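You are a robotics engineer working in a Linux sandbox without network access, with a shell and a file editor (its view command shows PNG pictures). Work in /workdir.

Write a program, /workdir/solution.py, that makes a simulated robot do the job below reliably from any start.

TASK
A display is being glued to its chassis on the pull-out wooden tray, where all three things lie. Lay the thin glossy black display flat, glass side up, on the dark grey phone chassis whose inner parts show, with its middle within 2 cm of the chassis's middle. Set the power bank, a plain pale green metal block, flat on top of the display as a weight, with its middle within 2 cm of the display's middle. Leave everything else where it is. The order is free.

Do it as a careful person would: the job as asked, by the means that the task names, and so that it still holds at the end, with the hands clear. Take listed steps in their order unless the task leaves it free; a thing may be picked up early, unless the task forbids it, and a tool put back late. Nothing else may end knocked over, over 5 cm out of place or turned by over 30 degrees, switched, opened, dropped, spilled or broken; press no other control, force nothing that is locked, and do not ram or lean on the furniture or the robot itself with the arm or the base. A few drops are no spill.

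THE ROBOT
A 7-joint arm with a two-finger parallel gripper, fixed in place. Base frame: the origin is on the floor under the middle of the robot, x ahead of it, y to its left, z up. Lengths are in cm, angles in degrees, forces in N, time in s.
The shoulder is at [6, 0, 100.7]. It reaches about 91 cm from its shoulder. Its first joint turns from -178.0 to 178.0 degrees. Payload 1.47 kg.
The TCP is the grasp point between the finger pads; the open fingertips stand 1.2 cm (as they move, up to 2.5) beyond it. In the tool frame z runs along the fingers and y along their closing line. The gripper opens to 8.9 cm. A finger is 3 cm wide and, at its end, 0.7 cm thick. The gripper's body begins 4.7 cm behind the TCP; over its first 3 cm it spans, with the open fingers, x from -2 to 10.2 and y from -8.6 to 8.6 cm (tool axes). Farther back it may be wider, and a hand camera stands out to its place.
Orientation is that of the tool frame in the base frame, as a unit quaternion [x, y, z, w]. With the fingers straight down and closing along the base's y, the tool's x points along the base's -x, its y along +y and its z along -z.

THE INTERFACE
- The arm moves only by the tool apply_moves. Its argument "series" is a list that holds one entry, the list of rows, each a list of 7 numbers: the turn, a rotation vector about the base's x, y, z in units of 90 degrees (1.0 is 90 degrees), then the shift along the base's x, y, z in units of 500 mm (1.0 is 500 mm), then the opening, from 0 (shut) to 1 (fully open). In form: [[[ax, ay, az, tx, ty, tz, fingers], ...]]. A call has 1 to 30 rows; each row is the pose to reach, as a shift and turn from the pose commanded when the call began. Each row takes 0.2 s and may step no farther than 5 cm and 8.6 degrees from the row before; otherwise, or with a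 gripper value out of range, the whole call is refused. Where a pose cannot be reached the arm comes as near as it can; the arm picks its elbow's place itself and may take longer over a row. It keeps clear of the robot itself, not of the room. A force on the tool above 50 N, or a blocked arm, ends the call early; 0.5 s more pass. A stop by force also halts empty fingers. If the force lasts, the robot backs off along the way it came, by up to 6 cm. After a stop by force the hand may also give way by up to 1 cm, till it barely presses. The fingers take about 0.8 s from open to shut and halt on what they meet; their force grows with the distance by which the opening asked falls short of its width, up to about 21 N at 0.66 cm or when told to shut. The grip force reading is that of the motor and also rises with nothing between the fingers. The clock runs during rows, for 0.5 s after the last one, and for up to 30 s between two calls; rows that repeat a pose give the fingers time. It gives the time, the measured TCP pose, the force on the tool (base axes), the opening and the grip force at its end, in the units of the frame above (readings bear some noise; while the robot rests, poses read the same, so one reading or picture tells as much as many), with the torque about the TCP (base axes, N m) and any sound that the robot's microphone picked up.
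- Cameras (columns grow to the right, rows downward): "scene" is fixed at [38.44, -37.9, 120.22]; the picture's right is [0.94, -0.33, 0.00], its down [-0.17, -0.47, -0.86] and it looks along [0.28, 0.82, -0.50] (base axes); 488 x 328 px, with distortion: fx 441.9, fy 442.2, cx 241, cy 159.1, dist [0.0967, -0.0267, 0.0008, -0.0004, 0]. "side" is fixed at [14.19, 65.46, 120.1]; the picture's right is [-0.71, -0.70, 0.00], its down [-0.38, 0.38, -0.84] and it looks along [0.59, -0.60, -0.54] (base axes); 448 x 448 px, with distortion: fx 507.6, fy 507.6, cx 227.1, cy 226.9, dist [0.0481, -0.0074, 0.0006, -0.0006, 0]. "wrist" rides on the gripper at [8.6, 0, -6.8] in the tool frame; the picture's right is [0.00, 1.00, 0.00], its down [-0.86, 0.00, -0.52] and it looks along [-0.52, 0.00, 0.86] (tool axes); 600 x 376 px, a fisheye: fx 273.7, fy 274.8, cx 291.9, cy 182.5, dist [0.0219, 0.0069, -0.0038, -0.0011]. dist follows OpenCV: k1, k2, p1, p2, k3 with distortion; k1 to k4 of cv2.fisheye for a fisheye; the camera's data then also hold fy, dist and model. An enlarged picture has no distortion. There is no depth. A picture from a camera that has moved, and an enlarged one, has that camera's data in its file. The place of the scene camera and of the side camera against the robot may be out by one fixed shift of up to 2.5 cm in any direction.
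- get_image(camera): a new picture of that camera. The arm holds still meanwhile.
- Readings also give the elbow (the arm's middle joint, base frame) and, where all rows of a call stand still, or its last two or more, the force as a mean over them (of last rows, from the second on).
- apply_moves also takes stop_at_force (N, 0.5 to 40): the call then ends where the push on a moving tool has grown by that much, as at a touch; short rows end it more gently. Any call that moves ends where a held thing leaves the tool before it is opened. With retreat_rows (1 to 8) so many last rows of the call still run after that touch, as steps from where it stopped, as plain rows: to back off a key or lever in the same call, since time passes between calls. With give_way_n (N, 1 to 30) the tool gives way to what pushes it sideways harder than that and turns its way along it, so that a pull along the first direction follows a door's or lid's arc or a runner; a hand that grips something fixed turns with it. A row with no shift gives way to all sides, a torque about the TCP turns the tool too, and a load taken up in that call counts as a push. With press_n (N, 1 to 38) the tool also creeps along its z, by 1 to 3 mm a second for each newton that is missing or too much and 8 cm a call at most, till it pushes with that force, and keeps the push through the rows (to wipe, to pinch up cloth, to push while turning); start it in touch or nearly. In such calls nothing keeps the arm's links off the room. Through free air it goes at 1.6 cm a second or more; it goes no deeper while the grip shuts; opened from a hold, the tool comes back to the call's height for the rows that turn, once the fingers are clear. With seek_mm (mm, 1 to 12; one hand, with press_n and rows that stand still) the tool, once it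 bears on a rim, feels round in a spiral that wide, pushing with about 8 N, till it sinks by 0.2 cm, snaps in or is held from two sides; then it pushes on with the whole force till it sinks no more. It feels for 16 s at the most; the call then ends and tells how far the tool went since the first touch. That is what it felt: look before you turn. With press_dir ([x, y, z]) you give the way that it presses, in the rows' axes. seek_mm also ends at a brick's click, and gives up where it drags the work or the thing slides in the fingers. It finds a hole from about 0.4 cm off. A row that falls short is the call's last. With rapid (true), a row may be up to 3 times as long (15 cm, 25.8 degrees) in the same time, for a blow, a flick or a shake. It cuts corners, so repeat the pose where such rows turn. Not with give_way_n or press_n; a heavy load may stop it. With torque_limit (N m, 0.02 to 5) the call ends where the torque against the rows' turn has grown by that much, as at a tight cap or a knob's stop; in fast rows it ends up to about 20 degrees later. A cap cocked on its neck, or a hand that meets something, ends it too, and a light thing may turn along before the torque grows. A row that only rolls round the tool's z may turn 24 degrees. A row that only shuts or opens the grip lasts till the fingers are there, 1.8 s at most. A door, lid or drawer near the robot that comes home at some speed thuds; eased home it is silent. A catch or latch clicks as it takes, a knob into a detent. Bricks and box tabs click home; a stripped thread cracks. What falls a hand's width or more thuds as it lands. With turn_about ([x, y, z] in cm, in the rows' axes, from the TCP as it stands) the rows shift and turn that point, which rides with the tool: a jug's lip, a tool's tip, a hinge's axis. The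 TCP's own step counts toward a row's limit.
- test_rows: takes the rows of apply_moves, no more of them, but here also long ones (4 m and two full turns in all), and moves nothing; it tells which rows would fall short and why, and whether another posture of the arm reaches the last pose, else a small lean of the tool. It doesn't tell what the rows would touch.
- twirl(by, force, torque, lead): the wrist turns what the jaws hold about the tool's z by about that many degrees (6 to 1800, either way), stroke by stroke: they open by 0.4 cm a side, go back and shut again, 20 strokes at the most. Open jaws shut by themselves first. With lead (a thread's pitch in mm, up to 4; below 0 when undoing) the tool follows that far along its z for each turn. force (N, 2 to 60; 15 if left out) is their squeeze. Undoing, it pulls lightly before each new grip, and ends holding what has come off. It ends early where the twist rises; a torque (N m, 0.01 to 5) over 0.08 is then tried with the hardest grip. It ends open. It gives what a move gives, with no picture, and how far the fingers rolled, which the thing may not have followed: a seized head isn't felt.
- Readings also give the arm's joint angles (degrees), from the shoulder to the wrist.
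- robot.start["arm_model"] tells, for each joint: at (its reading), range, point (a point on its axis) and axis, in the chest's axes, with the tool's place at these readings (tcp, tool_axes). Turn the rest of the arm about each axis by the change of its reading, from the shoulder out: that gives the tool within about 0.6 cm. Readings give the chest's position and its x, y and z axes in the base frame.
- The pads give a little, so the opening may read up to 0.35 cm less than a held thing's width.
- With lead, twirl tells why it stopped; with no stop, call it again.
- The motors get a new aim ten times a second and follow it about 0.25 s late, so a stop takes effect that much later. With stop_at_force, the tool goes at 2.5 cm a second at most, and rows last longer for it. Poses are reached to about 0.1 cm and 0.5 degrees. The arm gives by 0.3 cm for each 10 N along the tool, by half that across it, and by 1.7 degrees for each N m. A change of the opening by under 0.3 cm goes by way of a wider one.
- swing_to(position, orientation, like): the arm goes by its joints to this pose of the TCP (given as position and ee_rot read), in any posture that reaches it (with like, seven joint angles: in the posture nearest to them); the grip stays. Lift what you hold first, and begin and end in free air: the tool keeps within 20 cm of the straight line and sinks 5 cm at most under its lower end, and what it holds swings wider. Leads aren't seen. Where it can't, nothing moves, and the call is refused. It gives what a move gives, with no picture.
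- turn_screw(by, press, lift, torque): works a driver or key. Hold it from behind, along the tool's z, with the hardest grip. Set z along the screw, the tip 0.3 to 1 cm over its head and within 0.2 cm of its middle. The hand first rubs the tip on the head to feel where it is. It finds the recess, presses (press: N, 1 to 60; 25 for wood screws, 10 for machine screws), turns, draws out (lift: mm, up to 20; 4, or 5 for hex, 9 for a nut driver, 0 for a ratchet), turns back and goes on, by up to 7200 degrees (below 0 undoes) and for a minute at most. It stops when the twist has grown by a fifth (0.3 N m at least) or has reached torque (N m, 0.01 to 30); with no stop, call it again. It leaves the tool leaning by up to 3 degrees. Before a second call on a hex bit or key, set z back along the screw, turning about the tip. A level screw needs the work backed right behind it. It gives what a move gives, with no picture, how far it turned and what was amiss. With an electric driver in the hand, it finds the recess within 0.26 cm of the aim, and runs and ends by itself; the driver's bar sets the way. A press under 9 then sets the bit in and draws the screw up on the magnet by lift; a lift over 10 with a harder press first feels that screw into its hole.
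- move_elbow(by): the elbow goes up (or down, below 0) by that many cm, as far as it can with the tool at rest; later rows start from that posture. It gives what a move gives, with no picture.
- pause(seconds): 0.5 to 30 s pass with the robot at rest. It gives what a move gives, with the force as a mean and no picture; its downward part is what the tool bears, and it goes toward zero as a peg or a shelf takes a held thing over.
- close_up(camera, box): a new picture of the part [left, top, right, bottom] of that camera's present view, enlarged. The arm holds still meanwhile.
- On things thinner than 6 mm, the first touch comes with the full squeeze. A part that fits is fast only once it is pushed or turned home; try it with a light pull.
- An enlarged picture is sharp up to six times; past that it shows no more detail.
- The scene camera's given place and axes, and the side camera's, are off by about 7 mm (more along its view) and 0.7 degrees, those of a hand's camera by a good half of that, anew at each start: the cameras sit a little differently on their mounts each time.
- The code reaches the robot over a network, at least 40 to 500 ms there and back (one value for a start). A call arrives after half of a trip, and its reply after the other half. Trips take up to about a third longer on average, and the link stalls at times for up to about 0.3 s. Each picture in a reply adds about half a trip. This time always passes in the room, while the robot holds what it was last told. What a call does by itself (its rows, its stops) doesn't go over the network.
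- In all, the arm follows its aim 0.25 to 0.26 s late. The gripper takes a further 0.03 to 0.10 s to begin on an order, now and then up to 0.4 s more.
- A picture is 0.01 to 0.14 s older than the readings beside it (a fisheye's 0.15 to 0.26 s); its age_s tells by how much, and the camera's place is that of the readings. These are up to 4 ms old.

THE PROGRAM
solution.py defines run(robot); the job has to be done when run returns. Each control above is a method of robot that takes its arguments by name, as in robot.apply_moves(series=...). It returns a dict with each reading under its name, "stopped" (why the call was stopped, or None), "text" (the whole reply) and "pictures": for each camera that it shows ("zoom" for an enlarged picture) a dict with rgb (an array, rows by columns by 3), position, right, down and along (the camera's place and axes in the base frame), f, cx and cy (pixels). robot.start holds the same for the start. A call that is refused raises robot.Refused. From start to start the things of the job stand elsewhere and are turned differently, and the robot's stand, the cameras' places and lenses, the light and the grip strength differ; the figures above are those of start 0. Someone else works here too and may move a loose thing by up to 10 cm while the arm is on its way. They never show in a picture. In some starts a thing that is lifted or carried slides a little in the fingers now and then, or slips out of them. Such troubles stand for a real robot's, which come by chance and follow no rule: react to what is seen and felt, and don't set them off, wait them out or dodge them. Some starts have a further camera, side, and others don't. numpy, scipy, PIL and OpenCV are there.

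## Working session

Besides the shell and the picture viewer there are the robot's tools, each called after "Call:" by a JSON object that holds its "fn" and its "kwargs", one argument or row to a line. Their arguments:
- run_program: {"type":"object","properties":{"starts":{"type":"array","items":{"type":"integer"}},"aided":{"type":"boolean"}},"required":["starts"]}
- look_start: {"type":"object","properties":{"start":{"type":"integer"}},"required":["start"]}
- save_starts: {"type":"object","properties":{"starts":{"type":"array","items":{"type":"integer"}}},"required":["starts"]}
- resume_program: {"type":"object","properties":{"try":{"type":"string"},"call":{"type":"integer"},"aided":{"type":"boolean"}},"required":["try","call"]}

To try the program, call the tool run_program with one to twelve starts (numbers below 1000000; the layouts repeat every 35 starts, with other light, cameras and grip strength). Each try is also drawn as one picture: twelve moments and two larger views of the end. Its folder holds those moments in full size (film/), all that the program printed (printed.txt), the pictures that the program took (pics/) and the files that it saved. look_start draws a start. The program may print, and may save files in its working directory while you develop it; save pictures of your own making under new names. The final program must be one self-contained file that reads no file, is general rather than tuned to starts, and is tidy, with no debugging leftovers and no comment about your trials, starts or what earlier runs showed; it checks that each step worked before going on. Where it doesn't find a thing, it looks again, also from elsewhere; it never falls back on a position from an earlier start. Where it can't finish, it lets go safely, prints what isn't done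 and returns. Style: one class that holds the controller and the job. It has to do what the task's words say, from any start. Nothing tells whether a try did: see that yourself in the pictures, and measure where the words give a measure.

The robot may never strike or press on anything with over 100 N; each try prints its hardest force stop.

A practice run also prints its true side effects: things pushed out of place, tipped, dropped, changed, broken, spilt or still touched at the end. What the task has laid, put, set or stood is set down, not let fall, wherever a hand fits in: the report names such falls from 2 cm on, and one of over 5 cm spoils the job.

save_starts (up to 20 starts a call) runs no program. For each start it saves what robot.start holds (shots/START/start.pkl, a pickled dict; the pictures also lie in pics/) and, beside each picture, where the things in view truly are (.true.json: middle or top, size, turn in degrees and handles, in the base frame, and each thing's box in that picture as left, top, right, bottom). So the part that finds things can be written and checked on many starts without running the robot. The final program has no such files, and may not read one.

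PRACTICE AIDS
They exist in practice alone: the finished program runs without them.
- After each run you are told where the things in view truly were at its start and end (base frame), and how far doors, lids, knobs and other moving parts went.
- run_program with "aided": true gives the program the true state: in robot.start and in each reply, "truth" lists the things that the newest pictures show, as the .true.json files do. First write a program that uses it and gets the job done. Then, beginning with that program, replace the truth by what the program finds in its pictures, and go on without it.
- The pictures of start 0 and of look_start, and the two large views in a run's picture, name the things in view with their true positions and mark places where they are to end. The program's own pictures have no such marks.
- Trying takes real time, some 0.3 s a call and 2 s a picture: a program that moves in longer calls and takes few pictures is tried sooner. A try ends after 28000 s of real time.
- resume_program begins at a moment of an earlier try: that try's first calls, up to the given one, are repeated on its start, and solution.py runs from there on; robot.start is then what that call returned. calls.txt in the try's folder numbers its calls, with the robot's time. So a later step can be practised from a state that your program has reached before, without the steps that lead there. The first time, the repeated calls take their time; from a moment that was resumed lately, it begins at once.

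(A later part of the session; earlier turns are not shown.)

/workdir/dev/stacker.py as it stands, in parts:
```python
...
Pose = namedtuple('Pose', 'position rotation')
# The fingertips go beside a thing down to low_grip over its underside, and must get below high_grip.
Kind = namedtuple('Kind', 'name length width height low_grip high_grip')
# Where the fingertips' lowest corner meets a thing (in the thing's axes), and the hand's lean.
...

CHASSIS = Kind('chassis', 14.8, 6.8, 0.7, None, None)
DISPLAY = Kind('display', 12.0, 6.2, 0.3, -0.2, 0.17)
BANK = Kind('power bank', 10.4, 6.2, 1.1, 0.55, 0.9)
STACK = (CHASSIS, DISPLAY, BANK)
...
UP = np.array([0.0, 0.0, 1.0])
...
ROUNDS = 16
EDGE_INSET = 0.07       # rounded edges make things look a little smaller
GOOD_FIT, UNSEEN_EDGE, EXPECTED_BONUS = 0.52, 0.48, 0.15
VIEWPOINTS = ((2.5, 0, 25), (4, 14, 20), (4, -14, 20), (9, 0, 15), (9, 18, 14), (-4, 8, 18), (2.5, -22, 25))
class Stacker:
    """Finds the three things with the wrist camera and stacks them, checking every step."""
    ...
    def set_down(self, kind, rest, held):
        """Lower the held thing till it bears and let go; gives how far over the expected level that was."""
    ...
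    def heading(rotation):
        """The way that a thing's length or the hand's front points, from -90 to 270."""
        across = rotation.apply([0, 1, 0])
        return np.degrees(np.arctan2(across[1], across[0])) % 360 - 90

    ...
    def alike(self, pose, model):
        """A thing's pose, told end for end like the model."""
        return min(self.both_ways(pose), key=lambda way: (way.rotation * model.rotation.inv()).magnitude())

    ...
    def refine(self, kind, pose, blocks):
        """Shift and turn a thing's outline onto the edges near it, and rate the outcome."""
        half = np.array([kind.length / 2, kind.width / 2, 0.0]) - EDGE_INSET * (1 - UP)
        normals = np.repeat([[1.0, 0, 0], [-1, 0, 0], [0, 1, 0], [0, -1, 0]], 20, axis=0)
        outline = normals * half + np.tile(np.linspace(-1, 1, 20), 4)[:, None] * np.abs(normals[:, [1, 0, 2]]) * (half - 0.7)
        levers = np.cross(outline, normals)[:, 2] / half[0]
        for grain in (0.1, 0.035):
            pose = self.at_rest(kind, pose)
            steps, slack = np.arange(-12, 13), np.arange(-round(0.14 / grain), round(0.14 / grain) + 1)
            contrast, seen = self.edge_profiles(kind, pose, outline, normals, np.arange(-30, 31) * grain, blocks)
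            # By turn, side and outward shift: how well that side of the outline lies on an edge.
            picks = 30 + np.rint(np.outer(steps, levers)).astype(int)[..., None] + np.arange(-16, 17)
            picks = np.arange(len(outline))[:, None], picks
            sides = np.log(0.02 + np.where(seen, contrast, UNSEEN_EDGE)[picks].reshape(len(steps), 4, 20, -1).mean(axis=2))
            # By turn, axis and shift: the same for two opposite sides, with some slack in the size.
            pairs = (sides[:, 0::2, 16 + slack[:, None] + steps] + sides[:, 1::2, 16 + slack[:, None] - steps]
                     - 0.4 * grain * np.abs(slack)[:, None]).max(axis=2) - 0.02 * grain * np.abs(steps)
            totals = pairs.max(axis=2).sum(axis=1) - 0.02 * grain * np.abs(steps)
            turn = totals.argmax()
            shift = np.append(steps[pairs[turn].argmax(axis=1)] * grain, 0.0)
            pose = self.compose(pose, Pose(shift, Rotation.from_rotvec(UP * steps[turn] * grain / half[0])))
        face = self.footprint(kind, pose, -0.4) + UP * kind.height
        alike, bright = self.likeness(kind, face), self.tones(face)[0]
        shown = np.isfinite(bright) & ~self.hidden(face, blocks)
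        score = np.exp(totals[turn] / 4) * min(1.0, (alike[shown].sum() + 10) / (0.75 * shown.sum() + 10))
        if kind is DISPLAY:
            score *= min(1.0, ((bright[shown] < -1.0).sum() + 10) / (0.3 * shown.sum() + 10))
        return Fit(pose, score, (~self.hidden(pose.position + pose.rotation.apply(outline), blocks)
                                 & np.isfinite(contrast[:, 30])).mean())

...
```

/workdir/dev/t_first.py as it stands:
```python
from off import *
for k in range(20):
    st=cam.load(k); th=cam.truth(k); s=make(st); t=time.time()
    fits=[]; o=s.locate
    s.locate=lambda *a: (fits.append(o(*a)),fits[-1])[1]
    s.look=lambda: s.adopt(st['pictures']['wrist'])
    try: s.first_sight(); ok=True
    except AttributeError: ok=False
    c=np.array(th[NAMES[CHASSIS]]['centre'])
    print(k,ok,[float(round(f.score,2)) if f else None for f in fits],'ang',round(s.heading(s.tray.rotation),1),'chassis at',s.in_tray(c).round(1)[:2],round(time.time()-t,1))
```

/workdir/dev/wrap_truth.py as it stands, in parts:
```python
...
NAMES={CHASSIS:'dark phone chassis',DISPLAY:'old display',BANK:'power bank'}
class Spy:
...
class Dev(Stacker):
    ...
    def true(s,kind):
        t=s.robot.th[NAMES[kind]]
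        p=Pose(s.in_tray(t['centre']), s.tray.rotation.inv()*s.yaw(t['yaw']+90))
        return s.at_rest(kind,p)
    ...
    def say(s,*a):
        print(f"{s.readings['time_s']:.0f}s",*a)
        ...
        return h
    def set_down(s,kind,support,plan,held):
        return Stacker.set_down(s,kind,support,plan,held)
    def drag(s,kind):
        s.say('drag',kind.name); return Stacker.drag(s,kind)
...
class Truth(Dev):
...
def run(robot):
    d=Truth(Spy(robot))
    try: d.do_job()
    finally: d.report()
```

```bash
cd /workdir/dev && sed -n 295,580p stacker.py
```

```text
                if route:
                    return Plan(way, grip, route)
        return None

    def plan_route(self, kind, thing, grip, target):
        """The poses through which a held thing goes from over its place to over its target."""
        held = self.grip_pose(Pose(np.zeros(3), Rotation.identity()), grip._replace(shift=0.0), CLEAR_OPENING)
        tips = self.fingertips(self.compose(target, held))
        from_lip = min(tips[:, 0].min() - 0.15, self.footprint(kind, target, 0.2)[:, 0].min())
        height = UP * max(CARRY_HEIGHT, thing.position[2] + 0.9)
        end = Pose(target.position * [1, 1, 0] + [np.clip(-from_lip, 0.0, 1.0), 0, 0] + height, target.rotation)
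        if self.depth(self.compose(end, held)) > HAND_DEPTH or not self.within_reach(self.compose(end, held)):
            return None
        start = Pose(thing.position * [1, 1, 0] + height, self.yaw(self.heading(thing.rotation)))
        for depth, turn_at in product(TURNING_DEPTHS, (14.0, 7.0, 0.0)):
            drawn = np.minimum(start.position, [depth, np.inf, np.inf])
            spot = end.position + (drawn - end.position) * turn_at / max(norm(drawn - end.position), turn_at, 1e-6)
            route = [start, Pose(drawn, start.rotation), Pose(spot, start.rotation), Pose(spot, end.rotation), end]
            if all(self.within_reach(self.compose(pose, held))
                   for before, after in zip(route, route[1:]) for pose in self.path(before, after, 10.0, 25.0)):
                return route
        return None

    def plan_press(self, kind, thing):
        """A pose with both fingertips on top of a thing, as near its middle as the hand gets."""
        way = self.alike(thing, Pose(thing.position, Rotation.identity()))
        for offset, pitch in product(np.arange(0.0, kind.length / 2 - 0.4, 0.5), PITCHES):
            spot = self.compose(way, Pose(np.array([-offset, 0.0, 0.0]), Rotation.identity()))
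            hand = Pose(spot.position, spot.rotation * self.yaw(-self.heading(way.rotation)))
            pose = self.grip_pose(hand, Grip(0.0, 0.0, kind.height, pitch), PRESS_OPENING)
            if self.depth(pose) < HAND_DEPTH and self.within_reach(pose):
                return pose
        raise RuntimeError(f'the {kind.name} is out of reach')

    def way_out(self, kind, thing):
        """The short shift after which a thing has the most bare tray round it."""
        def cost(shift):
            points = self.footprint(kind, Pose(thing.position + shift, thing.rotation), 1.5) * [1, 1, 0]
            others = self.clutter(points) & ~self.covers(kind, thing, points, 0.2)
            return others.mean() + 0.03 * max(0.0, thing.position[0] + shift[0] - 12.0)
        return min((self.yaw(angle).apply([2.5, 0, 0]) for angle in range(0, 360, 30)), key=cost)

    def grip_pose(self, thing, grip, opening):
        lean = Rotation.from_euler('y', -grip.pitch, degrees=True) * FINGERS_DOWN
        corner = lean.apply([FINGER_WIDTH / 2 if grip.pitch else 0.0, 0.0, np.interp(opening, *TIP_REACH)])
        return self.compose(thing, Pose(np.array([grip.offset, grip.shift, grip.level]) - corner, lean))

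    @staticmethod
    def fingertips(pose):
        """Points on the ends of both fingers, over the stretch that they cover as they close."""
        across = CLEAR_OPENING / 2 + FINGER_THICKNESS - np.array([0.0, 0.4, 0.8, 1.1])
        points = product(np.linspace(-0.5, 0.5, 5) * FINGER_WIDTH, [*across, *-across],
                         [np.interp(CLEAR_OPENING, *TIP_REACH)])
        return pose.position + pose.rotation.apply(list(points))

    @staticmethod
    def depth(pose):
        """How far in toward the counter the hand comes."""
        return pose.position[0] + pose.rotation.apply(HAND_CORNERS)[:, 0].max()

    def within_reach(self, pose):
        """Whether the arm gets there without stretching out, flipping its wrist or rolling it to its stop."""
        shoulder = np.add(self.readings['chest position'], self.robot.start['arm_model']['point'][1])
        along = pose.rotation.apply(UP)
        flange = pose.position - HAND_LENGTH * along - self.in_tray(shoulder)
        outward = flange * [1, 1, 0] / norm(flange[:2])
        aside = outward - along * (outward @ along)
        wrist = flange - WRIST_OFFSET * aside / norm(aside)
        span = norm(wrist)
        if not 20.0 < span < UPPER_ARM + FOREARM - 2.4:
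            return False
        forearm_drop = np.arccos((FOREARM ** 2 + span ** 2 - UPPER_ARM ** 2) / (2 * FOREARM * span))
        bend = 90 - FOREARM_SKEW + np.degrees(np.arcsin(wrist[2] / span) - forearm_drop - np.arcsin(outward @ along))
        azimuth = np.degrees(np.arctan2(outward[1], outward[0]))
        return bend > 6.0 and azimuth - 25.0 < self.heading(pose.rotation) < 215.0

    # ----- Geometry -----

    @staticmethod
    def yaw(angle):
        return Rotation.from_euler('z', angle, degrees=True)

    @staticmethod
    def heading(rotation):
        """The way that a thing's length or the hand's front points, from -90 to 270."""
        across = rotation.apply([0, 1, 0])
        return np.degrees(np.arctan2(across[1], across[0])) % 360 - 90

    @staticmethod
    def compose(outer, inner):
        return Pose(outer.position + outer.rotation.apply(inner.position), outer.rotation * inner.rotation)

    @staticmethod
    def inverse(pose):
        return Pose(-pose.rotation.inv().apply(pose.position), pose.rotation.inv())

    @staticmethod
    def backed(pose, distance):
        return Pose(pose.position - distance * pose.rotation.apply(UP), pose.rotation)

    def both_ways(self, pose):
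        ways = [pose, Pose(pose.position, pose.rotation * self.yaw(180))]
        return sorted(ways, key=lambda way: self.heading(way.rotation))

    def alike(self, pose, model):
        """A thing's pose, told end for end like the model."""
        return min(self.both_ways(pose), key=lambda way: (way.rotation * model.rotation.inv()).magnitude())

    def in_tray(self, point):
        return self.tray.rotation.inv().apply(np.subtract(point, self.tray.position))

    @staticmethod
    def footprint(kind, pose, margin):
        grid = np.mgrid[-1:1:25j, -1:1:15j, 0:1].reshape(3, -1).T
        return pose.position + pose.rotation.apply(grid * [kind.length / 2 + margin, kind.width / 2 + margin, 0])

    @staticmethod
    def covers(kind, pose, points, margin):
        local = (points - pose.position) @ pose.rotation.as_matrix()
        return (np.abs(local[..., :2]) < [kind.length / 2 + margin, kind.width / 2 + margin]).all(axis=-1)

    def overlap(self, kind, other, margin):
        return self.covers(other, self.things[other], self.footprint(kind, self.things[kind], 0.0), margin).any()

    def ground(self, points, kind, margin, others=(CHASSIS, DISPLAY, BANK)):
        """The height of the lip and of the other things under these points."""
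        heights = LIP_HEIGHT * (np.abs(points[:, 0] + LIP_WIDTH / 2) < LIP_WIDTH / 2 + margin)
        for other in others:
            if other is not kind and other in self.things:
                pose = self.things[other]
                normal = pose.rotation.apply(UP)
                top = pose.position[2] + (other.height - (points - pose.position)[:, :2] @ normal[:2]) / normal[2]
                heights = np.maximum(heights, top * self.covers(other, pose, points, margin))
        return heights

    def at_rest(self, kind, pose):
        """How a thing at this place lies on what is under it: as low as its supports allow."""
        flat = Pose(pose.position * [1, 1, 0], self.yaw(self.heading(pose.rotation)))
        if kind is CHASSIS:
            return flat
        points = self.footprint(kind, flat, 0.0)
        heights = self.ground(points, kind, -0.3, (CHASSIS,) if kind is DISPLAY else (CHASSIS, DISPLAY))
        if not heights.any():
            return flat
        plane = np.column_stack([(points - flat.position)[:, :2], np.ones(len(points))])
        slope_x, slope_y, height = linprog([0, 0, 1], -plane, -heights, bounds=(None, None)).x
        return Pose(flat.position + UP * height, Rotation.from_rotvec([slope_y, -slope_x, 0]) * flat.rotation)

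    # ----- Moving -----

    @property
    def tcp(self):
        return Pose(self.in_tray(self.readings['position']),
                    self.tray.rotation.inv() * Rotation.from_quat(self.readings['ee_rot']))

    def path(self, start, end, step, turn=7.0):
        """Poses along a straight line; the heading turns the way that the wrist's range allows."""
        first, last = self.heading(start.rotation), self.heading(end.rotation)
        lean = self.yaw(-first) * start.rotation
        tilt = (self.yaw(-last) * end.rotation * lean.inv()).as_rotvec(degrees=True)
        shift = end.position - start.position
        count = int(np.ceil(max(norm(shift) / step, np.hypot(last - first, norm(tilt)) / turn, 1.0)))
        return [Pose(start.position + part * shift,
                     self.yaw(first + part * (last - first)) * Rotation.from_rotvec(part * tilt, degrees=True) * lean)
                for part in np.arange(1, count + 1) / count]

    def rows(self, poses):
        here, to_base = self.tcp, self.tray.rotation
        return [[*(to_base.apply((pose.rotation * here.rotation.inv()).as_rotvec(degrees=True)) / 90).tolist(),
                 *(to_base.apply(pose.position - here.position) / 50).tolist(), min(1.0, self.opening / FULL_OPENING)]
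                for pose in poses]

    def follow(self, poses, **stops):
        """Go through these poses, keeping off the counter; tells whether the robot stopped early."""
        poses = [Pose(pose.position - [max(0.0, self.depth(pose) - HAND_DEPTH - 0.3), 0, 0], pose.rotation)
                 for pose in poses + poses[-1:]]
        for first in range(0, len(poses), 30):
            part = poses[first:first + 30]
            self.readings = self.robot.apply_moves(series=[self.rows(part)], **stops)
            if self.readings['stopped']:
                return True
            askew = np.degrees((self.tcp.rotation * part[-1].rotation.inv()).magnitude())
            if norm(self.tcp.position - part[-1].position) > 0.8 or askew > 3.0:
                raise RuntimeError('the arm fell short of its aim')
        return False

    def move(self, pose, opening=None, step=3.0, **stops):
        """Go straight to a pose; with a stop by force, tells whether the hand touched something."""
        self.opening = self.opening if opening is None else opening
        stopped = self.follow(self.path(self.tcp, pose, step), **stops)
        if stopped and not stops:
            raise RuntimeError(f'the arm was stopped ({self.readings["stopped"]})')
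        return stopped

    def set_opening(self, opening):
        self.opening = opening
        self.readings = self.robot.apply_moves(series=[self.rows([self.tcp] * 3)])

    def unwind(self, pose):
        """Swing to a pose in the posture in which the wrist has room to turn to the left."""
        goal = self.compose(self.tray, pose)
        azimuth = np.degrees(np.arctan2(goal.position[1], goal.position[0]))
        self.readings = self.robot.swing_to(position=goal.position.tolist(), orientation=goal.rotation.as_quat().tolist(),
                                            like=[float(azimuth), 10, 0, 120, 0, 50, 160])

    def go_to_viewpoint(self, x, y, z):
        pose = Pose(np.array([x, y, z]), FINGERS_DOWN)
        joints = self.readings['joint angles']
        if joints[6] < 0 or joints[5] < 0 or max(abs(joints[2]), abs(joints[4])) > 60:
            here = self.tcp
            self.move(Pose(np.array([min(here.position[0], 2.0), here.position[1], max(here.position[2], 20.0)]),
                           here.rotation))
            self.unwind(Pose(np.array([min(x, 0.0), y, max(z, 22.0)]), FINGERS_DOWN))
        self.move(pose, FULL_OPENING)

    # ----- Finding the tray and the things -----

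    def find_tray(self):
        """Lay the tray's frame by sight, then make it exact by touch and by checking the camera."""
        self.first_sight()
        self.view_tray()
        self.feel_tray()
        self.view_tray()
        self.check_scale()
        self.lay_frame(np.array([6.0, 0.0, 0.0]))

    def first_sight(self):
        """Look round for the chassis and for the tray's lip in front of it."""
        self.tray, self.tray_seen = Pose(UP * ROUGH_TRAY_HEIGHT, Rotation.identity()), False
        start = self.robot.start['position']
        azimuth = np.degrees(np.arctan2(start[1], start[0]))
        for heading in (None, azimuth, azimuth + 35, azimuth - 35, azimuth + 70, azimuth - 70):
            if heading is not None:
                self.unwind(self.compose(Pose(np.zeros(3), self.yaw(heading)), Pose([38.0, 0.0, 30.0], FINGERS_DOWN)))
            self.look()
            chassis = self.locate(CHASSIS)
            if chassis:
                around = self.footprint(CHASSIS, chassis.pose, 4.0)
                self.gauge_tray_colour(around[~self.covers(CHASSIS, chassis.pose, around, 1.0)])
                if self.lay_frame(chassis.pose.position):
                    return
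        raise RuntimeError('the tray with the chassis is not to be seen')

    def view_tray(self):
        self.go_to_viewpoint(*VIEWPOINTS[0])
        self.look()
        self.gauge_tray_colour(np.mgrid[1:13, -24:25, 0:1].reshape(3, -1).T)
        if not self.lay_frame(np.array([6.0, 0.0, 0.0])):
            raise RuntimeError("the tray's lip is not to be seen")
        self.centre_frame()

    def gauge_tray_colour(self, points):
        """Take the tray's colour from the brighter, less orange ones of these points."""
        colours = self.sample(points)[~self.hidden(points)]
        colours = colours[colours.sum(axis=1) >= np.nanpercentile(colours.sum(axis=1), 30)]
        warmth = colours[:, 0] - colours[:, 2]
        if len(colours) > 10:
            self.tray_colour = np.median(colours[warmth <= np.percentile(warmth, 80)], axis=0)

    def lay_frame(self, inside):
        """Lay the frame on the straight edge, on the robot's side of a point, where the pale tray ends in wood."""
        away = inside - self.in_tray([0, 0, 0])
        angles = np.degrees(np.arctan2(away[1], away[0])) + np.arange(-60, 61, 1.5)
        distances = np.arange(1.0, 20.0, 0.3)
        for _ in range(2):
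            lines = np.stack(np.meshgrid(-distances, np.arange(-22.0, 23.0, 1.5), LIP_HEIGHT, indexing='ij'), -1)
            points = inside * [1, 1, 0] + lines[:, :, 0] @ self.yaw(-angles).as_matrix()[:, None]
            wood = np.where(self.hidden(points), np.nan, np.clip(-self.tones(points)[1] / 0.35, 0, 1))
            steps = wood[:, 4:] - wood[:, :-4]
            steps = np.nansum(steps, axis=2) / np.maximum(np.isfinite(steps).sum(axis=2), 18)
            best, at = np.unravel_index(steps.argmax(), steps.shape)
            angle, distance = angles[best], distances[at + 2]
            if steps.max() < 0.25:
                return False
            angles, distances = angle + np.arange(-2, 2.1, 0.2), distance + np.arange(-1.0, 1.0, 0.12)
        lip = Pose(inside * [1, 1, 0] - self.yaw(angle).apply([distance, 0, 0]), self.yaw(angle))
        self.set_frame(self.compose(self.tray, lip))
        return True

    def centre_frame(self):
        """Shift the frame along the lip to the middle of the lip's length."""
        along = np.arange(-55.0, 55.0, 0.5)
        wood = [np.clip(-self.tones(np.stack(np.broadcast_arrays(x, along, LIP_HEIGHT), -1))[1] / 0.35, 0, 1)
                for x in (-0.6, 0.6)]
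        width = np.ones(round(4 * TRAY_HALF_WIDTH))
        middle = along[np.convolve(np.nan_to_num(wood[0] - wood[1]), width, 'same').argmax()]
```

```bash
cd /workdir/dev && python - <<'E'
s=open('stacker.py').read()
s=s.replace("""# The fingertips go beside a thing down to low_grip over its underside, and must get below high_grip.
Kind = namedtuple('Kind', 'name length width height low_grip high_grip')""","""# Rounded edges make a thing look smaller by inset. The fingertips go down beside it to low_grip over
# its underside, and must get below high_grip.
Kind = namedtuple('Kind', 'name length width height inset low_grip high_grip')""")
s=s.replace("14.8, 6.8, 0.7, None, None","14.8, 6.8, 0.7, 0.0, None, None").replace("12.0, 6.2, 0.3, -0.2, 0.17","12.0, 6.2, 0.3, 0.11, -0.2, 0.17").replace("10.4, 6.2, 1.1, 0.55, 0.9","10.4, 6.2, 1.1, 0.14, 0.55, 0.9")
s=s.replace("EDGE_INSET = 0.07       # rounded edges make things look a little smaller\n","")
s=s.replace("- EDGE_INSET * (1 - UP)","- kind.inset * (1 - UP)")
open('stacker.py','w').write(s)
w=open('wrap_truth.py').read()
w=w.replace("""    def set_down(s,kind,support,plan,held):
        return Stacker.set_down(s,kind,support,plan,held)
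""","""    def set_down(s,kind,rest,held):
        r=Stacker.set_down(s,kind,rest,held); s.say('   set',kind.name,round(r,2)); return r
""")
open('wrap_truth.py','w').write(w)
E
python t_first.py; python t_log.py ../runs/008_start{0,4,11}
```

```text
0 True [0.94] ang 45.3 chassis at [5.3 0.4] 1.1
1 True [0.95] ang 45.2 chassis at [ 5.1 -0.6] 0.9
2 True [0.89] ang 44.8 chassis at [ 5.5 -0.2] 0.8
3 True [0.8] ang 44.9 chassis at [ 5.1 -0.2] 0.9
4 True [0.88] ang 45.0 chassis at [5.4 0.1] 0.8
5 True [0.84] ang 45.7 chassis at [ 5.3 -0.8] 0.8
6 True [0.94] ang 45.4 chassis at [ 4.5 -0.2] 0.9
7 True [0.84] ang 45.1 chassis at [4.  0.6] 0.9
8 True [0.89] ang 45.5 chassis at [5.  0.1] 0.9
9 True [0.93] ang 44.9 chassis at [ 5.4 -0.1] 0.9
10 True [0.91] ang 44.8 chassis at [ 5.1 -0.1] 1.0
11 True [0.9] ang 44.4 chassis at [ 5.5 -0. ] 1.0
12 False [None] ang 0.0 chassis at [60.8 31.1] 0.8
13 True [0.84] ang 45.0 chassis at [ 4.8 -0.2] 1.0
14 True [0.9] ang 45.1 chassis at [ 5.7 -0. ] 0.9
15 True [0.89] ang 44.8 chassis at [ 5.4 -0.4] 1.0
16 True [0.92] ang 44.3 chassis at [5.  0.8] 0.9
17 True [0.89] ang 45.1 chassis at [5.1 0.8] 0.9
18 True [0.9] ang 45.0 chassis at [6.1 1.3] 0.8
19 True [0.83] ang 44.9 chassis at [ 5.2 -0.4] 0.8
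../runs/008_start0
  mount [0.12 0.3  0.09] [ 0.46  0.3  -0.35] lip shift [-0.42 -0.02  0.  ] 45.3
     27 survey powe -                             | disp 0.97 v1.0 ( 0.01  0.01  0.25) | chas 1.07 v1.0 ( 0.04  0.07  0.27) 1.3
     30 sight  powe -                             | disp 0.94 v1.0 ( 0.07  0.07  0.25) | chas 0.86 v0.5 ( 0.24  0.00  0.00) 1.4
     34 sight  powe -                             | disp 0.74 v1.0 (-0.19  0.11 -0.09) | chas 0.76 v0.3 ( 0.20  0.07  0.00) 1.4
     62 survey powe -                             | disp 0.87 v1.0 ( 0.06 -0.05  0.17) | chas 0.97 v0.8 ( 0.03  0.09  0.35) 1.6
     66 sight  powe -                             | disp 0.61 v0.4 (-1.86  0.31  0.17) | chas 0.75 v0.3 (-0.16 -0.11  0.19) 1.8
     71 sight  powe -                             | disp 0.54 v1.0 (-3.02 -18.67 82.17) | chas -                             1.6
    101 survey powe 0.93 v1.0 ( 0.03  0.02  0.65) | disp 0.55 v1.0 (28.34 -3.25 74.41) | chas 0.99 v0.8 ( 0.04  0.07  0.27) 1.7
../runs/008_start4
  mount [0.26 0.57 0.2 ] [-0.    0.57  0.54] lip shift [-0.12 -0.    0.  ] 45.2
     27 survey powe 0.93 v1.0 (-0.22  0.31  0.70) | disp 0.97 v1.0 (-0.25  0.11 -0.37) | chas 1.05 v1.0 ( 0.10  0.30  0.00) 1.3
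     31 sight  powe -                             | disp 0.94 v1.0 (-0.18  0.05  0.31) | chas 0.87 v0.5 ( 0.17  0.14  0.00) 1.4
     35 sight  powe -                             | disp 0.94 v1.0 (-0.08  0.05 -0.03) | chas 0.73 v0.2 ( 0.13  0.07  0.77) 1.2
     64 survey powe 0.93 v1.0 (-0.25  0.31  0.31) | disp 0.88 v1.0 ( 0.15  0.13  0.31) | chas 0.96 v0.8 ( 0.10  0.33  0.00) 1.4
     69 sight  powe 0.88 v1.0 (-0.22  0.08 -0.09) | disp 0.65 v0.7 ( 0.58  0.34 -0.47) | chas 0.82 v0.4 (-0.01  0.22 -0.74) 1.3
     73 sight  powe 0.83 v1.0 (-0.22  0.08 -0.09) | disp 0.61 v0.4 (-3.10  0.54  0.08) | chas -                             1.3
    103 survey powe 0.92 v1.0 ( 0.11  0.30 -0.09) | disp 0.62 v0.5 (-1.20  1.06 -0.33) | chas 0.78 v0.3 ( 0.14  0.30  0.27) 1.5
../runs/008_start11
  mount [-0.12 -0.18 -0.09] [ 0.19 -0.18 -0.49] lip shift [-0.12  0.    0.  ] 44.9
     21 survey powe 0.92 v1.0 (-0.49  0.06 -0.04) | disp 0.97 v1.0 (-0.41 -0.04 -0.38) | chas 1.03 v1.0 (-0.08  0.48 -0.04) 1.6
     24 sight  powe -                             | disp 0.89 v1.0 (-0.31  0.03 -0.04) | chas 1.07 v1.0 ( 0.07  0.44 -0.00) 1.6
     28 sight  powe -                             | disp 0.93 v1.0 (-0.27  0.03 -0.04) | chas 1.02 v0.9 ( 0.04  0.33 -0.27) 1.6
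     52 survey powe 0.92 v1.0 (-0.52  0.06 -0.04) | disp 0.89 v1.0 (-0.01  0.35 -0.04) | chas 0.95 v0.8 (-0.06  0.46 -0.00) 1.7
     56 sight  powe 0.92 v1.0 (-0.19 -0.04 -0.04) | disp 0.68 v0.6 (-1.58  0.18  0.30) | chas 0.77 v0.3 ( 0.03  0.06 -0.77) 1.7
     60 sight  powe 0.91 v1.0 (-0.26 -0.01 -0.04) | disp -                             | chas 0.54 v0.1 ( 0.10 -0.10 -2.32) 1.6
     88 survey powe 0.92 v1.0 (-0.02  0.42 -0.04) | disp 0.63 v0.5 (-1.61  1.29 -1.02) | chas 0.78 v0.3 (-0.06  0.50 -0.27) 1.4
```

```bash
cd /workdir/dev && python - <<'E'
w=open('wrap_truth.py').read()
w=w.replace("d=Truth(Spy(robot))","d=Dev(Spy(robot))")
w=w.replace("""    def drag(s,kind):""","""    def off(s,kind):
        if kind not in s.things or NAMES[kind] not in s.robot.th: return 'none'
        t=s.true(kind); p=s.alike(s.things[kind],t); d=t.rotation.inv().apply(p.position-t.position)
        return f"{kind.name[:4]}({d[0]:.1f},{d[1]:.1f},{s.heading(p.rotation*t.rotation.inv()):.0f})"
    def survey(s):
        try: Stacker.survey(s)
        finally: s.say('survey',*[s.off(k) for k in STACK])
    def sight(s,kind):
        p=Stacker.sight(s,kind)
        if norm((p.position-s.true(kind).position)[:2])>0.4: s.say('sight',s.off(kind))
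        return p
    def drag(s,kind):""")
open('wrap_truth.py','w').write(w)
E
cat stacker.py wrap_truth.py > ../solution.py
```

```text
(no output)
```

Call:
{"fn": "run_program", "kwargs": {
  "starts": [0,2,3,5,8,9],
  "aided": true
}}

```text
start 0: the program ran to its end; ended at 112 s after 50 calls; force stops 0; side effects: none; picture: runs/010_start0/film.png
truly, at the start (base frame, cm): old display middle [59.1, 46.1, 67.1], turned -45.0 degrees; dark phone chassis middle [54.8, 29.9, 67.3], turned 48.0 degrees; power bank middle [81.0, 7.0, 67.5], turned -45.0 degrees; rubber band middle [63.2, 31.9, 67.1]; metal bracket middle [66.6, 29.4, 67.1], turned -100.0 degrees; small parts bag middle [68.1, 34.2, 67.3]; stickered sliding door middle [79.2, 28.9, 88.0], slid to 0.0 (shut 27.0, open 0.0); inner sliding door middle [79.9, 30.3, 88.0], slid to 0.0 (shut 36.0, open 0.0); display backing plate middle [73.6, 29.1, 67.0], turned -15.0 degrees; new display middle [66.9, 40.6, 67.1], turned -52.0 degrees; pull-out tray middle [70.2, 35.9, 66.3], slid to 20.0 (shut 0.0, open 20.0); flex connector middle [65.7, 48.6, 78.1], turned 35.0 degrees; yellow cleaning cloth middle [69.5, 42.6, 67.9]; camera module middle [80.9, 26.3, 67.6], turned -45.0 degrees; clear box lid middle [83.6, 25.6, 70.6], turned -76.0 degrees; red opening pick middle [67.3, 53.8, 78.0], turned -8.0 degrees
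truly, at the end (base frame, cm): old display middle [54.6, 29.9, 67.8], turned 49.0 degrees; dark phone chassis middle [54.8, 29.9, 67.3], turned 48.0 degrees; power bank middle [54.4, 30.0, 68.5], turned 49.0 degrees; stickered sliding door middle [79.2, 28.9, 88.0], slid to 0.0 (shut 27.0, open 0.0); inner sliding door middle [79.9, 30.3, 88.0], slid to 0.0 (shut 36.0, open 0.0); rubber band middle [63.2, 31.9, 67.1]; metal bracket middle [66.6, 29.4, 67.1], turned -100.0 degrees; small parts bag middle [68.0, 34.1, 67.3]; flex connector middle [65.7, 48.6, 78.1], turned 35.0 degrees; display backing plate middle [73.6, 29.1, 67.0], turned -15.0 degrees; pull-out tray middle [70.2, 35.9, 66.3], slid to 20.0 (shut 0.0, open 20.0); new display middle [66.9, 40.6, 67.1], turned -52.0 degrees; yellow cleaning cloth middle [69.3, 42.6, 67.9]; camera module middle [80.9, 26.3, 67.6], turned -45.0 degrees; clear box lid middle [83.7, 25.6, 70.6], turned -76.0 degrees; red opening pick middle [67.3, 53.8, 78.0], turned -8.0 degrees
truly, parts that move: stickered sliding door slides from 270 (shut) to 0 (open) mm: 0 at the start, 0 to 0 on the way, 0 at the end; inner sliding door slides from 360 (shut) to 0 (open) mm: 0 at the start, 0 to 0 on the way, 0 at the end; pull-out tray slides from 0 (shut) to 200 (open) mm: 200 at the start, 200 to 200 on the way, 200 at the end; switch board rocker turns from -9 (shut) to 9 (open) degrees: -9 at the start, -9 to -9 on the way, -9 at the end; grey wicket flap turns from 0 (shut) to 88 (open) degrees: 0 at the start, 0 to 0 on the way, 0 at the end
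27s survey chas(-0.1,0.1,0) disp(0.1,-0.0,0) powe(0.0,-0.1,-1)
38s grasp display [19.33 13.87  0.  ] 0 [-5.45  0.    0.16 12.  ] J [ 30.  30. 157.]
46s    lvl 0.04 op 6.21
64s    set display 0.01
68s survey chas(0.0,0.0,0) disp(0.1,-0.0,-1) powe(0.0,-0.0,-1)
79s grasp power bank [  7.06 -29.33   0.  ] 0 [ 0.    0.    0.55 24.  ] J [ 34.  39. 114.]
87s    lvl 0.81 op 6.2
107s    set power bank -0.05
111s survey chas(0.0,0.1,1) disp(0.1,0.0,-1) powe(0.0,0.0,-0)
Done: the display lies on the chassis, with the power bank on top.
111s RESULT d-c [-0.2  0.   0.5] b-d [-0.2  0.1  0.7] tilt [0, 0] level 66.98 cpu 16

start 2: the program ran to its end; ended at 106 s after 50 calls; force stops 0; side effects: none; picture: runs/010_start2/film.png
truly, at the start (base frame, cm): old display middle [49.1, 48.9, 67.1], turned -45.0 degrees; dark phone chassis middle [53.7, 31.1, 67.3], turned 45.0 degrees; power bank middle [71.5, 18.3, 67.5], turned -45.0 degrees; rubber band middle [59.6, 35.4, 67.1]; metal bracket middle [63.1, 32.9, 67.1], turned -100.0 degrees; stickered sliding door middle [75.6, 32.4, 88.0], slid to 0.0 (shut 27.0, open 0.0); small parts bag middle [64.5, 37.7, 67.3]; inner sliding door middle [76.4, 33.9, 88.0], slid to 0.0 (shut 36.0, open 0.0); flex connector middle [62.2, 52.1, 78.1], turned 35.0 degrees; display backing plate middle [70.1, 32.6, 67.0], turned -15.0 degrees; new display middle [63.3, 44.1, 67.1], turned -52.0 degrees; pull-out tray middle [66.6, 39.4, 66.3], slid to 20.0 (shut 0.0, open 20.0); yellow cleaning cloth middle [65.8, 46.1, 67.9]; red opening pick middle [63.7, 57.3, 78.0], turned -8.0 degrees; camera module middle [77.3, 29.9, 67.6], turned -45.0 degrees; scrap antenna bezel middle [57.3, 61.3, 78.7], turned -162.0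 degrees
truly, at the end (base frame, cm): old display middle [53.2, 30.9, 67.8], turned 45.0 degrees; dark phone chassis middle [53.8, 31.2, 67.3], turned 45.0 degrees; power bank middle [52.9, 30.7, 68.5], turned 45.0 degrees; stickered sliding door middle [75.6, 32.4, 88.0], slid to 0.0 (shut 27.0, open 0.0); inner sliding door middle [76.4, 33.9, 88.0], slid to 0.0 (shut 36.0, open 0.0); rubber band middle [59.6, 35.4, 67.1]; metal bracket middle [63.1, 32.9, 67.1], turned -100.0 degrees; small parts bag middle [64.5, 37.7, 67.3]; flex connector middle [62.2, 52.1, 78.1], turned 35.0 degrees; display backing plate middle [70.1, 32.7, 67.0], turned -15.0 degrees; pull-out tray middle [66.6, 39.4, 66.3], slid to 19.99 (shut 0.0, open 20.0); new display middle [63.3, 44.1, 67.1], turned -52.0 degrees; yellow cleaning cloth middle [65.8, 46.1, 67.9]; red opening pick middle [63.7, 57.3, 78.0], turned -8.0 degrees; camera module middle [77.4, 29.9, 67.6], turned -45.0 degrees; clear box lid middle [80.1, 29.1, 70.6], turned -76.0 degrees
truly, parts that move: stickered sliding door slides from 270 (shut) to 0 (open) mm: 0 at the start, 0 to 0 on the way, 0 at the end; inner sliding door slides from 360 (shut) to 0 (open) mm: 0 at the start, 0 to 0 on the way, 0 at the end; pull-out tray slides from 0 (shut) to 200 (open) mm: 200 at the start, 199.9 to 200 on the way, 199.9 at the end; switch board rocker turns from -9 (shut) to 9 (open) degrees: -9 at the start, -9 to -9 on the way, -9 at the end
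26s survey chas(-0.0,0.4,-0) disp(-0.3,-0.1,-1) powe(-0.4,0.1,-0)
37s grasp display [14.57 17.16  0.  ] 0 [-0.78  0.    0.16  0.  ] J [ 32.  51. 167.]
45s    lvl 0.03 op 6.2
62s    set display -0.01
66s survey chas(-0.0,0.5,-0) disp(-0.1,0.2,-0) powe(-0.5,0.1,-0)
77s grasp power bank [  8.83 -20.23   0.  ] 0 [0.   0.   0.55 0.  ] J [ 27.  57. 139.]
85s    lvl 0.21 op 6.21
102s    set power bank -0.02
106s survey chas(-0.0,0.5,-0) disp(-0.1,0.2,0) powe(-0.0,0.3,2)
Done: the display lies on the chassis, with the power bank on top.
106s RESULT d-c [-0.6 -0.3  0.5] b-d [-0.3 -0.2  0.7] tilt [0, 0] level 66.99 cpu 18

start 3: the program ran to its end; ended at 159 s after 69 calls; force stops 0; side effects: none; picture: runs/010_start3/film.png
truly, at the start (base frame, cm): old display middle [44.8, 48.0, 67.1], turned -45.0 degrees; dark phone chassis middle [53.7, 31.1, 67.3], turned 45.0 degrees; power bank middle [72.1, 17.1, 67.5], turned -45.0 degrees; stickered sliding door middle [75.6, 32.4, 88.0], slid to 0.0 (shut 27.0, open 0.0); inner sliding door middle [76.4, 33.8, 88.0], slid to 0.0 (shut 36.0, open 0.0); metal bracket middle [63.1, 32.9, 67.1], turned -100.0 degrees; rubber band middle [59.6, 35.4, 67.1]; display backing plate middle [70.1, 32.6, 67.0], turned -15.0 degrees; small parts bag middle [64.6, 37.7, 67.3]; clear box lid middle [80.1, 29.1, 70.6], turned -76.0 degrees; pull-out tray middle [66.7, 39.4, 66.3], slid to 20.0 (shut 0.0, open 20.0); clear parts box middle [80.1, 29.1, 68.7], turned -76.0 degrees; new display middle [63.3, 44.1, 67.1], turned -52.0 degrees; packing tape roll middle [86.8, 22.4, 69.2], turned -55.0 degrees; flex connector middle [62.2, 52.1, 78.1], turned 34.0 degrees; yellow cleaning cloth middle [65.8, 46.1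, 67.9]
truly, at the end (base frame, cm): old display middle [53.2, 31.1, 67.8], turned 45.0 degrees; dark phone chassis middle [53.7, 31.1, 67.3], turned 45.0 degrees; power bank middle [53.0, 31.3, 68.5], turned 45.0 degrees; stickered sliding door middle [75.6, 32.4, 88.0], slid to 0.0 (shut 27.0, open 0.0); inner sliding door middle [76.4, 33.8, 88.0], slid to 0.0 (shut 36.0, open 0.0); rubber band middle [59.6, 35.4, 67.1]; metal bracket middle [63.1, 32.9, 67.1], turned -100.0 degrees; flex connector middle [62.2, 52.1, 78.1], turned 34.0 degrees; small parts bag middle [64.4, 37.5, 67.3]; display backing plate middle [70.1, 32.6, 67.0], turned -15.0 degrees; new display middle [63.3, 44.1, 67.1], turned -52.0 degrees; pull-out tray middle [66.7, 39.4, 66.3], slid to 20.0 (shut 0.0, open 20.0); yellow cleaning cloth middle [65.8, 46.1, 67.9]; red opening pick middle [63.8, 57.3, 78.0], turned -8.0 degrees; clear box lid middle [80.1, 29.1, 70.6], turned -76.0 degrees; scrap antenna bezel middle [57.4, 61.3, 78.7], turned -162.0 degrees
truly, parts that move: stickered sliding door slides from 270 (shut) to 0 (open) mm: 0 at the start, 0 to 0 on the way, 0 at the end; inner sliding door slides from 360 (shut) to 0 (open) mm: 0 at the start, 0 to 0 on the way, 0 at the end; pull-out tray slides from 0 (shut) to 200 (open) mm: 200 at the start, 200 to 200 on the way, 200 at the end; switch board rocker turns from -9 (shut) to 9 (open) degrees: -9 at the start, -9 to -9 on the way, -9 at the end
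28s survey chas(0.1,0.3,-0) disp(-0.2,0.2,-0) powe(-0.3,0.3,0)
51s grasp display [12.4  24.77  0.  ] 0 [0.   0.   0.16 0.  ] J [ 32.  51. 174.]
60s    lvl 0.05 op 6.2
80s    set display 0.01
84s survey chas(0.1,0.3,0) disp(0.1,0.2,0) powe(-0.3,0.3,0)
96s grasp power bank [  8.27 -22.13   0.  ] 0 [0.   0.   0.55 0.  ] J [ 27.  58. 137.]
105s    lvl 0.17 op 6.21
109s    stop [  7.  -12.5   4.4] stopped in row 12: the held thing left the tool; the command 5.29
Trouble: the power bank slipped out of the fingers.
116s survey chas(0.1,0.3,0) disp(0.1,0.1,0) powe(-0.3,0.2,-1)
128s grasp power bank [  7.46 -15.73   0.  ] 0 [0.   0.   0.55 0.  ] J [ 28.  51. 139.]
137s    lvl 0.24 op 6.2
155s    set power bank -0.06
159s survey chas(0.1,0.3,-0) disp(0.2,0.1,-1) powe(0.2,0.2,0)
Done: the display lies on the chassis, with the power bank on top.
159s RESULT d-c [-0.5  0.   0.5] b-d [-0.2  0.2  0.7] tilt [0, 0] level 66.99 cpu 26

start 5: the program ran to its end; ended at 114 s after 50 calls; force stops 0; side effects: none; picture: runs/010_start5/film.png
truly, at the start (base frame, cm): old display middle [47.2, 47.0, 67.1], turned -45.0 degrees; dark phone chassis middle [53.7, 31.1, 67.3], turned 45.0 degrees; power bank middle [72.8, 17.6, 67.5], turned -45.0 degrees; rubber band middle [59.6, 35.4, 67.1]; metal bracket middle [63.1, 32.9, 67.1], turned -100.0 degrees; stickered sliding door middle [75.6, 32.4, 88.0], slid to 0.0 (shut 27.0, open 0.0); small parts bag middle [64.5, 37.7, 67.3]; inner sliding door middle [76.4, 33.9, 88.0], slid to 0.0 (shut 36.0, open 0.0)
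truly, at the end (base frame, cm): old display middle [53.5, 31.2, 67.8], turned 45.0 degrees; dark phone chassis middle [53.7, 31.1, 67.3], turned 45.0 degrees; power bank middle [53.6, 31.1, 68.5], turned 46.0 degrees; stickered sliding door middle [75.6, 32.4, 88.0], slid to 0.0 (shut 27.0, open 0.0); inner sliding door middle [76.4, 33.9, 88.0], slid to 0.0 (shut 36.0, open 0.0); rubber band middle [59.6, 35.4, 67.1]; metal bracket middle [63.1, 32.9, 67.1], turned -100.0 degrees; small parts bag middle [64.5, 37.7, 67.3]; flex connector middle [62.2, 52.1, 78.1], turned 35.0 degrees; display backing plate middle [70.1, 32.6, 67.0], turned -15.0 degrees; new display middle [63.3, 44.1, 67.1], turned -52.0 degrees; pull-out tray middle [66.6, 39.4, 66.3], slid to 20.0 (shut 0.0, open 20.0); yellow cleaning cloth middle [65.8, 46.1, 67.9]; red opening pick middle [63.7, 57.3, 78.0], turned -8.0 degrees; clear box lid middle [80.1, 29.1, 70.6], turned -76.0 degrees; camera module middle [78.6, 27.1, 67.6], turned -15.0 degrees
truly, parts that move: stickered sliding door slides from 270 (shut) to 0 (open) mm: 0 at the start, 0 to 0 on the way, 0 at the end; inner sliding door slides from 360 (shut) to 0 (open) mm: 0 at the start, 0 to 0 on the way, 0 at the end; pull-out tray slides from 0 (shut) to 200 (open) mm: 200 at the start, 200 to 200 on the way, 200 at the end
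28s survey chas(-0.1,0.2,1) disp(-0.4,-0.1,0) powe(0.1,0.1,1)
40s grasp display [11.86 16.47  0.  ] 0 [0.   0.   0.16 0.  ] J [ 22.  45. 170.]
48s    lvl 0.02 op 6.24
66s    set display 0.02
70s survey chas(-0.1,0.1,1) disp(-0.1,0.1,1) powe(0.1,0.1,1)
82s grasp power bank [  8.63 -22.3    0.  ] 0 [0.   0.   0.55 0.  ] J [ 18.  59. 141.]
91s    lvl 0.12 op 6.25
110s    set power bank 0.0
114s survey chas(-0.1,0.1,1) disp(-0.1,0.1,1) powe(-0.1,0.1,1)
Done: the display lies on the chassis, with the power bank on top.
114s RESULT d-c [-0.2  0.1  0.5] b-d [ 0.1 -0.1  0.7] tilt [0, 0] level 67.0 cpu 18

start 8: the program ran to its end; ended at 104 s after 50 calls; force stops 0; side effects: none; picture: runs/010_start8/film.png
truly, at the start (base frame, cm): old display middle [48.7, 43.8, 67.1], turned -45.0 degrees; dark phone chassis middle [53.7, 31.1, 67.3], turned 45.0 degrees; power bank middle [77.4, 13.0, 67.5], turned -45.0 degrees; rubber band middle [59.6, 35.4, 67.1]; metal bracket middle [63.1, 32.9, 67.1], turned -100.0 degrees; small parts bag middle [64.6, 37.7, 67.3]; flex connector middle [62.2, 52.1, 78.1], turned 34.0 degrees; new display middle [63.3, 44.1, 67.1], turned -52.0 degrees; pull-out tray middle [66.7, 39.4, 66.3], slid to 20.0 (shut 0.0, open 20.0); yellow cleaning cloth middle [65.8, 46.1, 67.9]; scrap antenna bezel middle [57.4, 61.3, 78.7], turned -162.0 degrees; stickered sliding door middle [75.6, 32.4, 88.0], slid to 0.0 (shut 27.0, open 0.0); display backing plate middle [70.1, 32.6, 67.0], turned -15.0 degrees; inner sliding door middle [76.4, 33.8, 88.0], slid to 0.0 (shut 36.0, open 0.0); flip cover middle [54.7, 61.9, 67.6], turned -52.0 degrees; speaker module middle [62.8, 61.5, 78.7], turned 2.0 degrees
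truly, at the end (base frame, cm): old display middle [53.7, 31.0, 67.8], turned 46.0 degrees; dark phone chassis middle [53.7, 31.1, 67.3], turned 45.0 degrees; power bank middle [53.7, 31.2, 68.5], turned 45.0 degrees; stickered sliding door middle [75.6, 32.4, 88.0], slid to 0.0 (shut 27.0, open 0.0); inner sliding door middle [76.4, 33.8, 88.0], slid to 0.0 (shut 36.0, open 0.0); rubber band middle [59.6, 35.4, 67.1]; metal bracket middle [63.1, 32.9, 67.1], turned -100.0 degrees; flex connector middle [62.2, 52.1, 78.1], turned 34.0 degrees; small parts bag middle [64.6, 37.7, 67.3]; display backing plate middle [70.1, 32.6, 67.0], turned -15.0 degrees; new display middle [63.3, 44.1, 67.1], turned -52.0 degrees; pull-out tray middle [66.7, 39.4, 66.3], slid to 20.0 (shut 0.0, open 20.0); yellow cleaning cloth middle [65.8, 46.1, 67.9]; red opening pick middle [63.8, 57.3, 78.0], turned -8.0 degrees; camera module middle [77.4, 29.9, 67.6], turned -45.0 degrees; clear box lid middle [80.1, 29.1, 70.6], turned -76.0 degrees
truly, parts that move: pull-out tray slides from 0 (shut) to 200 (open) mm: 200 at the start, 200 to 200 on the way, 200 at the end; stickered sliding door slides from 270 (shut) to 0 (open) mm: 0 at the start, 0 to 0 on the way, 0 at the end; inner sliding door slides from 360 (shut) to 0 (open) mm: 0 at the start, 0 to 0 on the way, 0 at the end; switch board rocker turns from -9 (shut) to 9 (open) degrees: -9 at the start, -9 to -9 on the way, -9 at the end
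26s survey chas(-0.1,0.0,0) disp(-0.0,-0.2,-0) powe(-0.0,-0.1,-0)
36s grasp display [10.5  13.04  0.  ] 0 [0.   0.   0.16 0.  ] J [ 32.  46. 162.]
44s    lvl 0.02 op 6.19
60s    set display 0.01
63s survey chas(-0.1,-0.2,0) disp(-0.1,-0.2,-1) powe(0.2,-0.2,-1)
74s grasp power bank [  8.7  -28.97   0.  ] 0 [ 0.    0.    0.55 12.  ] J [ 34.  50. 128.]
82s    lvl 0.13 op 6.2
100s    set power bank 0.0
103s survey chas(-0.1,0.1,1) disp(-0.0,0.2,-0) powe(-0.0,0.0,0)
Done: the display lies on the chassis, with the power bank on top.
103s RESULT d-c [ 0.  -0.1  0.5] b-d [0.  0.2 0.7] tilt [0, 0] level 66.97 cpu 17

start 9: the program ran to its end; ended at 215 s after 105 calls; force stops 0; side effects: none; picture: runs/010_start9/film.png
truly, at the start (base frame, cm): old display middle [53.2, 48.7, 67.1], turned -45.0 degrees; dark phone chassis middle [53.7, 31.1, 67.3], turned 45.0 degrees; power bank middle [76.8, 11.9, 67.5], turned -45.0 degrees; rubber band middle [59.6, 35.4, 67.1]; metal bracket middle [63.1, 32.9, 67.1], turned -100.0 degrees; small parts bag middle [64.5, 37.7, 67.3]; stickered sliding door middle [75.6, 32.4, 88.0], slid to 0.0 (shut 27.0, open 0.0); new display middle [63.3, 44.1, 67.1], turned -52.0 degrees; flex connector middle [62.2, 52.1, 78.1], turned 35.0 degrees; display backing plate middle [70.1, 32.6, 67.0], turned -15.0 degrees; inner sliding door middle [76.4, 33.9, 88.0], slid to 0.0 (shut 36.0, open 0.0); pull-out tray middle [66.6, 39.4, 66.3], slid to 20.0 (shut 0.0, open 20.0); yellow cleaning cloth middle [65.8, 46.1, 67.9]; scrap antenna bezel middle [57.3, 61.3, 78.7], turned -162.0 degrees; camera module middle [77.3, 29.9, 67.6], turned -45.0 degrees; red opening pick middle [63.7, 57.3, 78.0], turned -8.0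 degrees
truly, at the end (base frame, cm): old display middle [53.3, 31.0, 67.8], turned 45.0 degrees; dark phone chassis middle [53.9, 31.2, 67.3], turned 44.0 degrees; power bank middle [53.0, 31.2, 68.5], turned 45.0 degrees; stickered sliding door middle [75.6, 32.4, 88.0], slid to 0.0 (shut 27.0, open 0.0); inner sliding door middle [76.4, 33.9, 88.0], slid to 0.0 (shut 36.0, open 0.0); rubber band middle [59.6, 35.4, 67.1]; metal bracket middle [63.1, 32.9, 67.1], turned -100.0 degrees; small parts bag middle [64.5, 37.7, 67.3]; flex connector middle [62.2, 52.1, 78.1], turned 35.0 degrees; display backing plate middle [70.1, 32.6, 67.0], turned -15.0 degrees; pull-out tray middle [66.6, 39.4, 66.3], slid to 20.0 (shut 0.0, open 20.0); new display middle [63.3, 44.1, 67.1], turned -52.0 degrees; yellow cleaning cloth middle [65.8, 46.1, 67.9]; red opening pick middle [63.7, 57.3, 78.0], turned -8.0 degrees; camera module middle [77.4, 29.9, 67.6], turned -45.0 degrees; clear box lid middle [80.1, 29.1, 70.6], turned -76.0 degrees
truly, parts that move: stickered sliding door slides from 270 (shut) to 0 (open) mm: 0 at the start, 0 to 0 on the way, 0 at the end; inner sliding door slides from 360 (shut) to 0 (open) mm: 0 at the start, 0 to 0 on the way, 0 at the end; pull-out tray slides from 0 (shut) to 200 (open) mm: 200 at the start, 199.9 to 200 on the way, 200 at the end; switch board rocker turns from -9 (shut) to 9 (open) degrees: -9 at the start, -9 to -9 on the way, -9 at the end; grey wicket flap turns from 0 (shut) to 88 (open) degrees: 0 at the start, 0 to 0 on the way, 0 at the end
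24s survey chas(0.0,0.4,0) disp(-0.3,-0.0,-1) powe(-0.4,0.2,0)
34s grasp display [17.34 14.27  0.  ] 0 [-3.89  0.    0.16  0.  ] J [ 32.  51. 164.]
42s    lvl 0.04 op 6.21
Trouble: the display slipped out of the fingers.
60s survey chas(-0.0,0.4,1) disp(-0.0,0.5,-1) powe(-0.4,0.1,0)
79s grasp power bank [  7.07 -19.77   0.  ] 2 [0.   0.   0.55 0.  ] J [ 29.  54. 134.]
87s    lvl 0.09 op 6.2
95s    stop [ 5.7 -5.3  4.3] stopped in row 30: the held thing left the tool; the command 5.28
Trouble: the power bank slipped out of the fingers.
102s survey chas(0.4,0.3,1) disp(0.3,0.2,0) powe(0.1,0.3,0)
114s grasp power bank [ 5.57 -5.7   0.64] 91 [0.   0.   0.55 0.  ] J [18. 44. 56.]
121s    lvl 0.23 op 6.2
Trouble: the power bank slipped out of the fingers.
132s survey chas(0.0,0.4,0) disp(0.2,0.2,0) powe(0.2,0.3,0)
132s drag display
148s survey chas(-0.0,0.5,0) disp(0.1,0.3,0) powe(0.1,0.4,0)
160s grasp display [5.8  5.43 0.7 ] 90 [0.   0.   0.16 0.  ] J [12. 36. 75.]
168s    lvl -0.04 op 6.19
178s    set display 0.01
181s survey chas(0.2,0.3,0) disp(0.1,0.2,0) powe(0.3,0.2,0)
192s grasp power bank [  5.44 -18.33   0.  ] 91 [0.   0.   0.55 0.  ] J [12. 46. 53.]
199s    lvl 0.15 op 6.21
211s    set power bank -0.04
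215s survey chas(0.1,0.3,0) disp(-0.1,-0.1,-2) powe(0.0,0.3,0)
Done: the display lies on the chassis, with the power bank on top.
215s RESULT d-c [-0.6 -0.2  0.5] b-d [-0.3  0.2  0.7] tilt [0, 0] level 66.97 cpu 38
```

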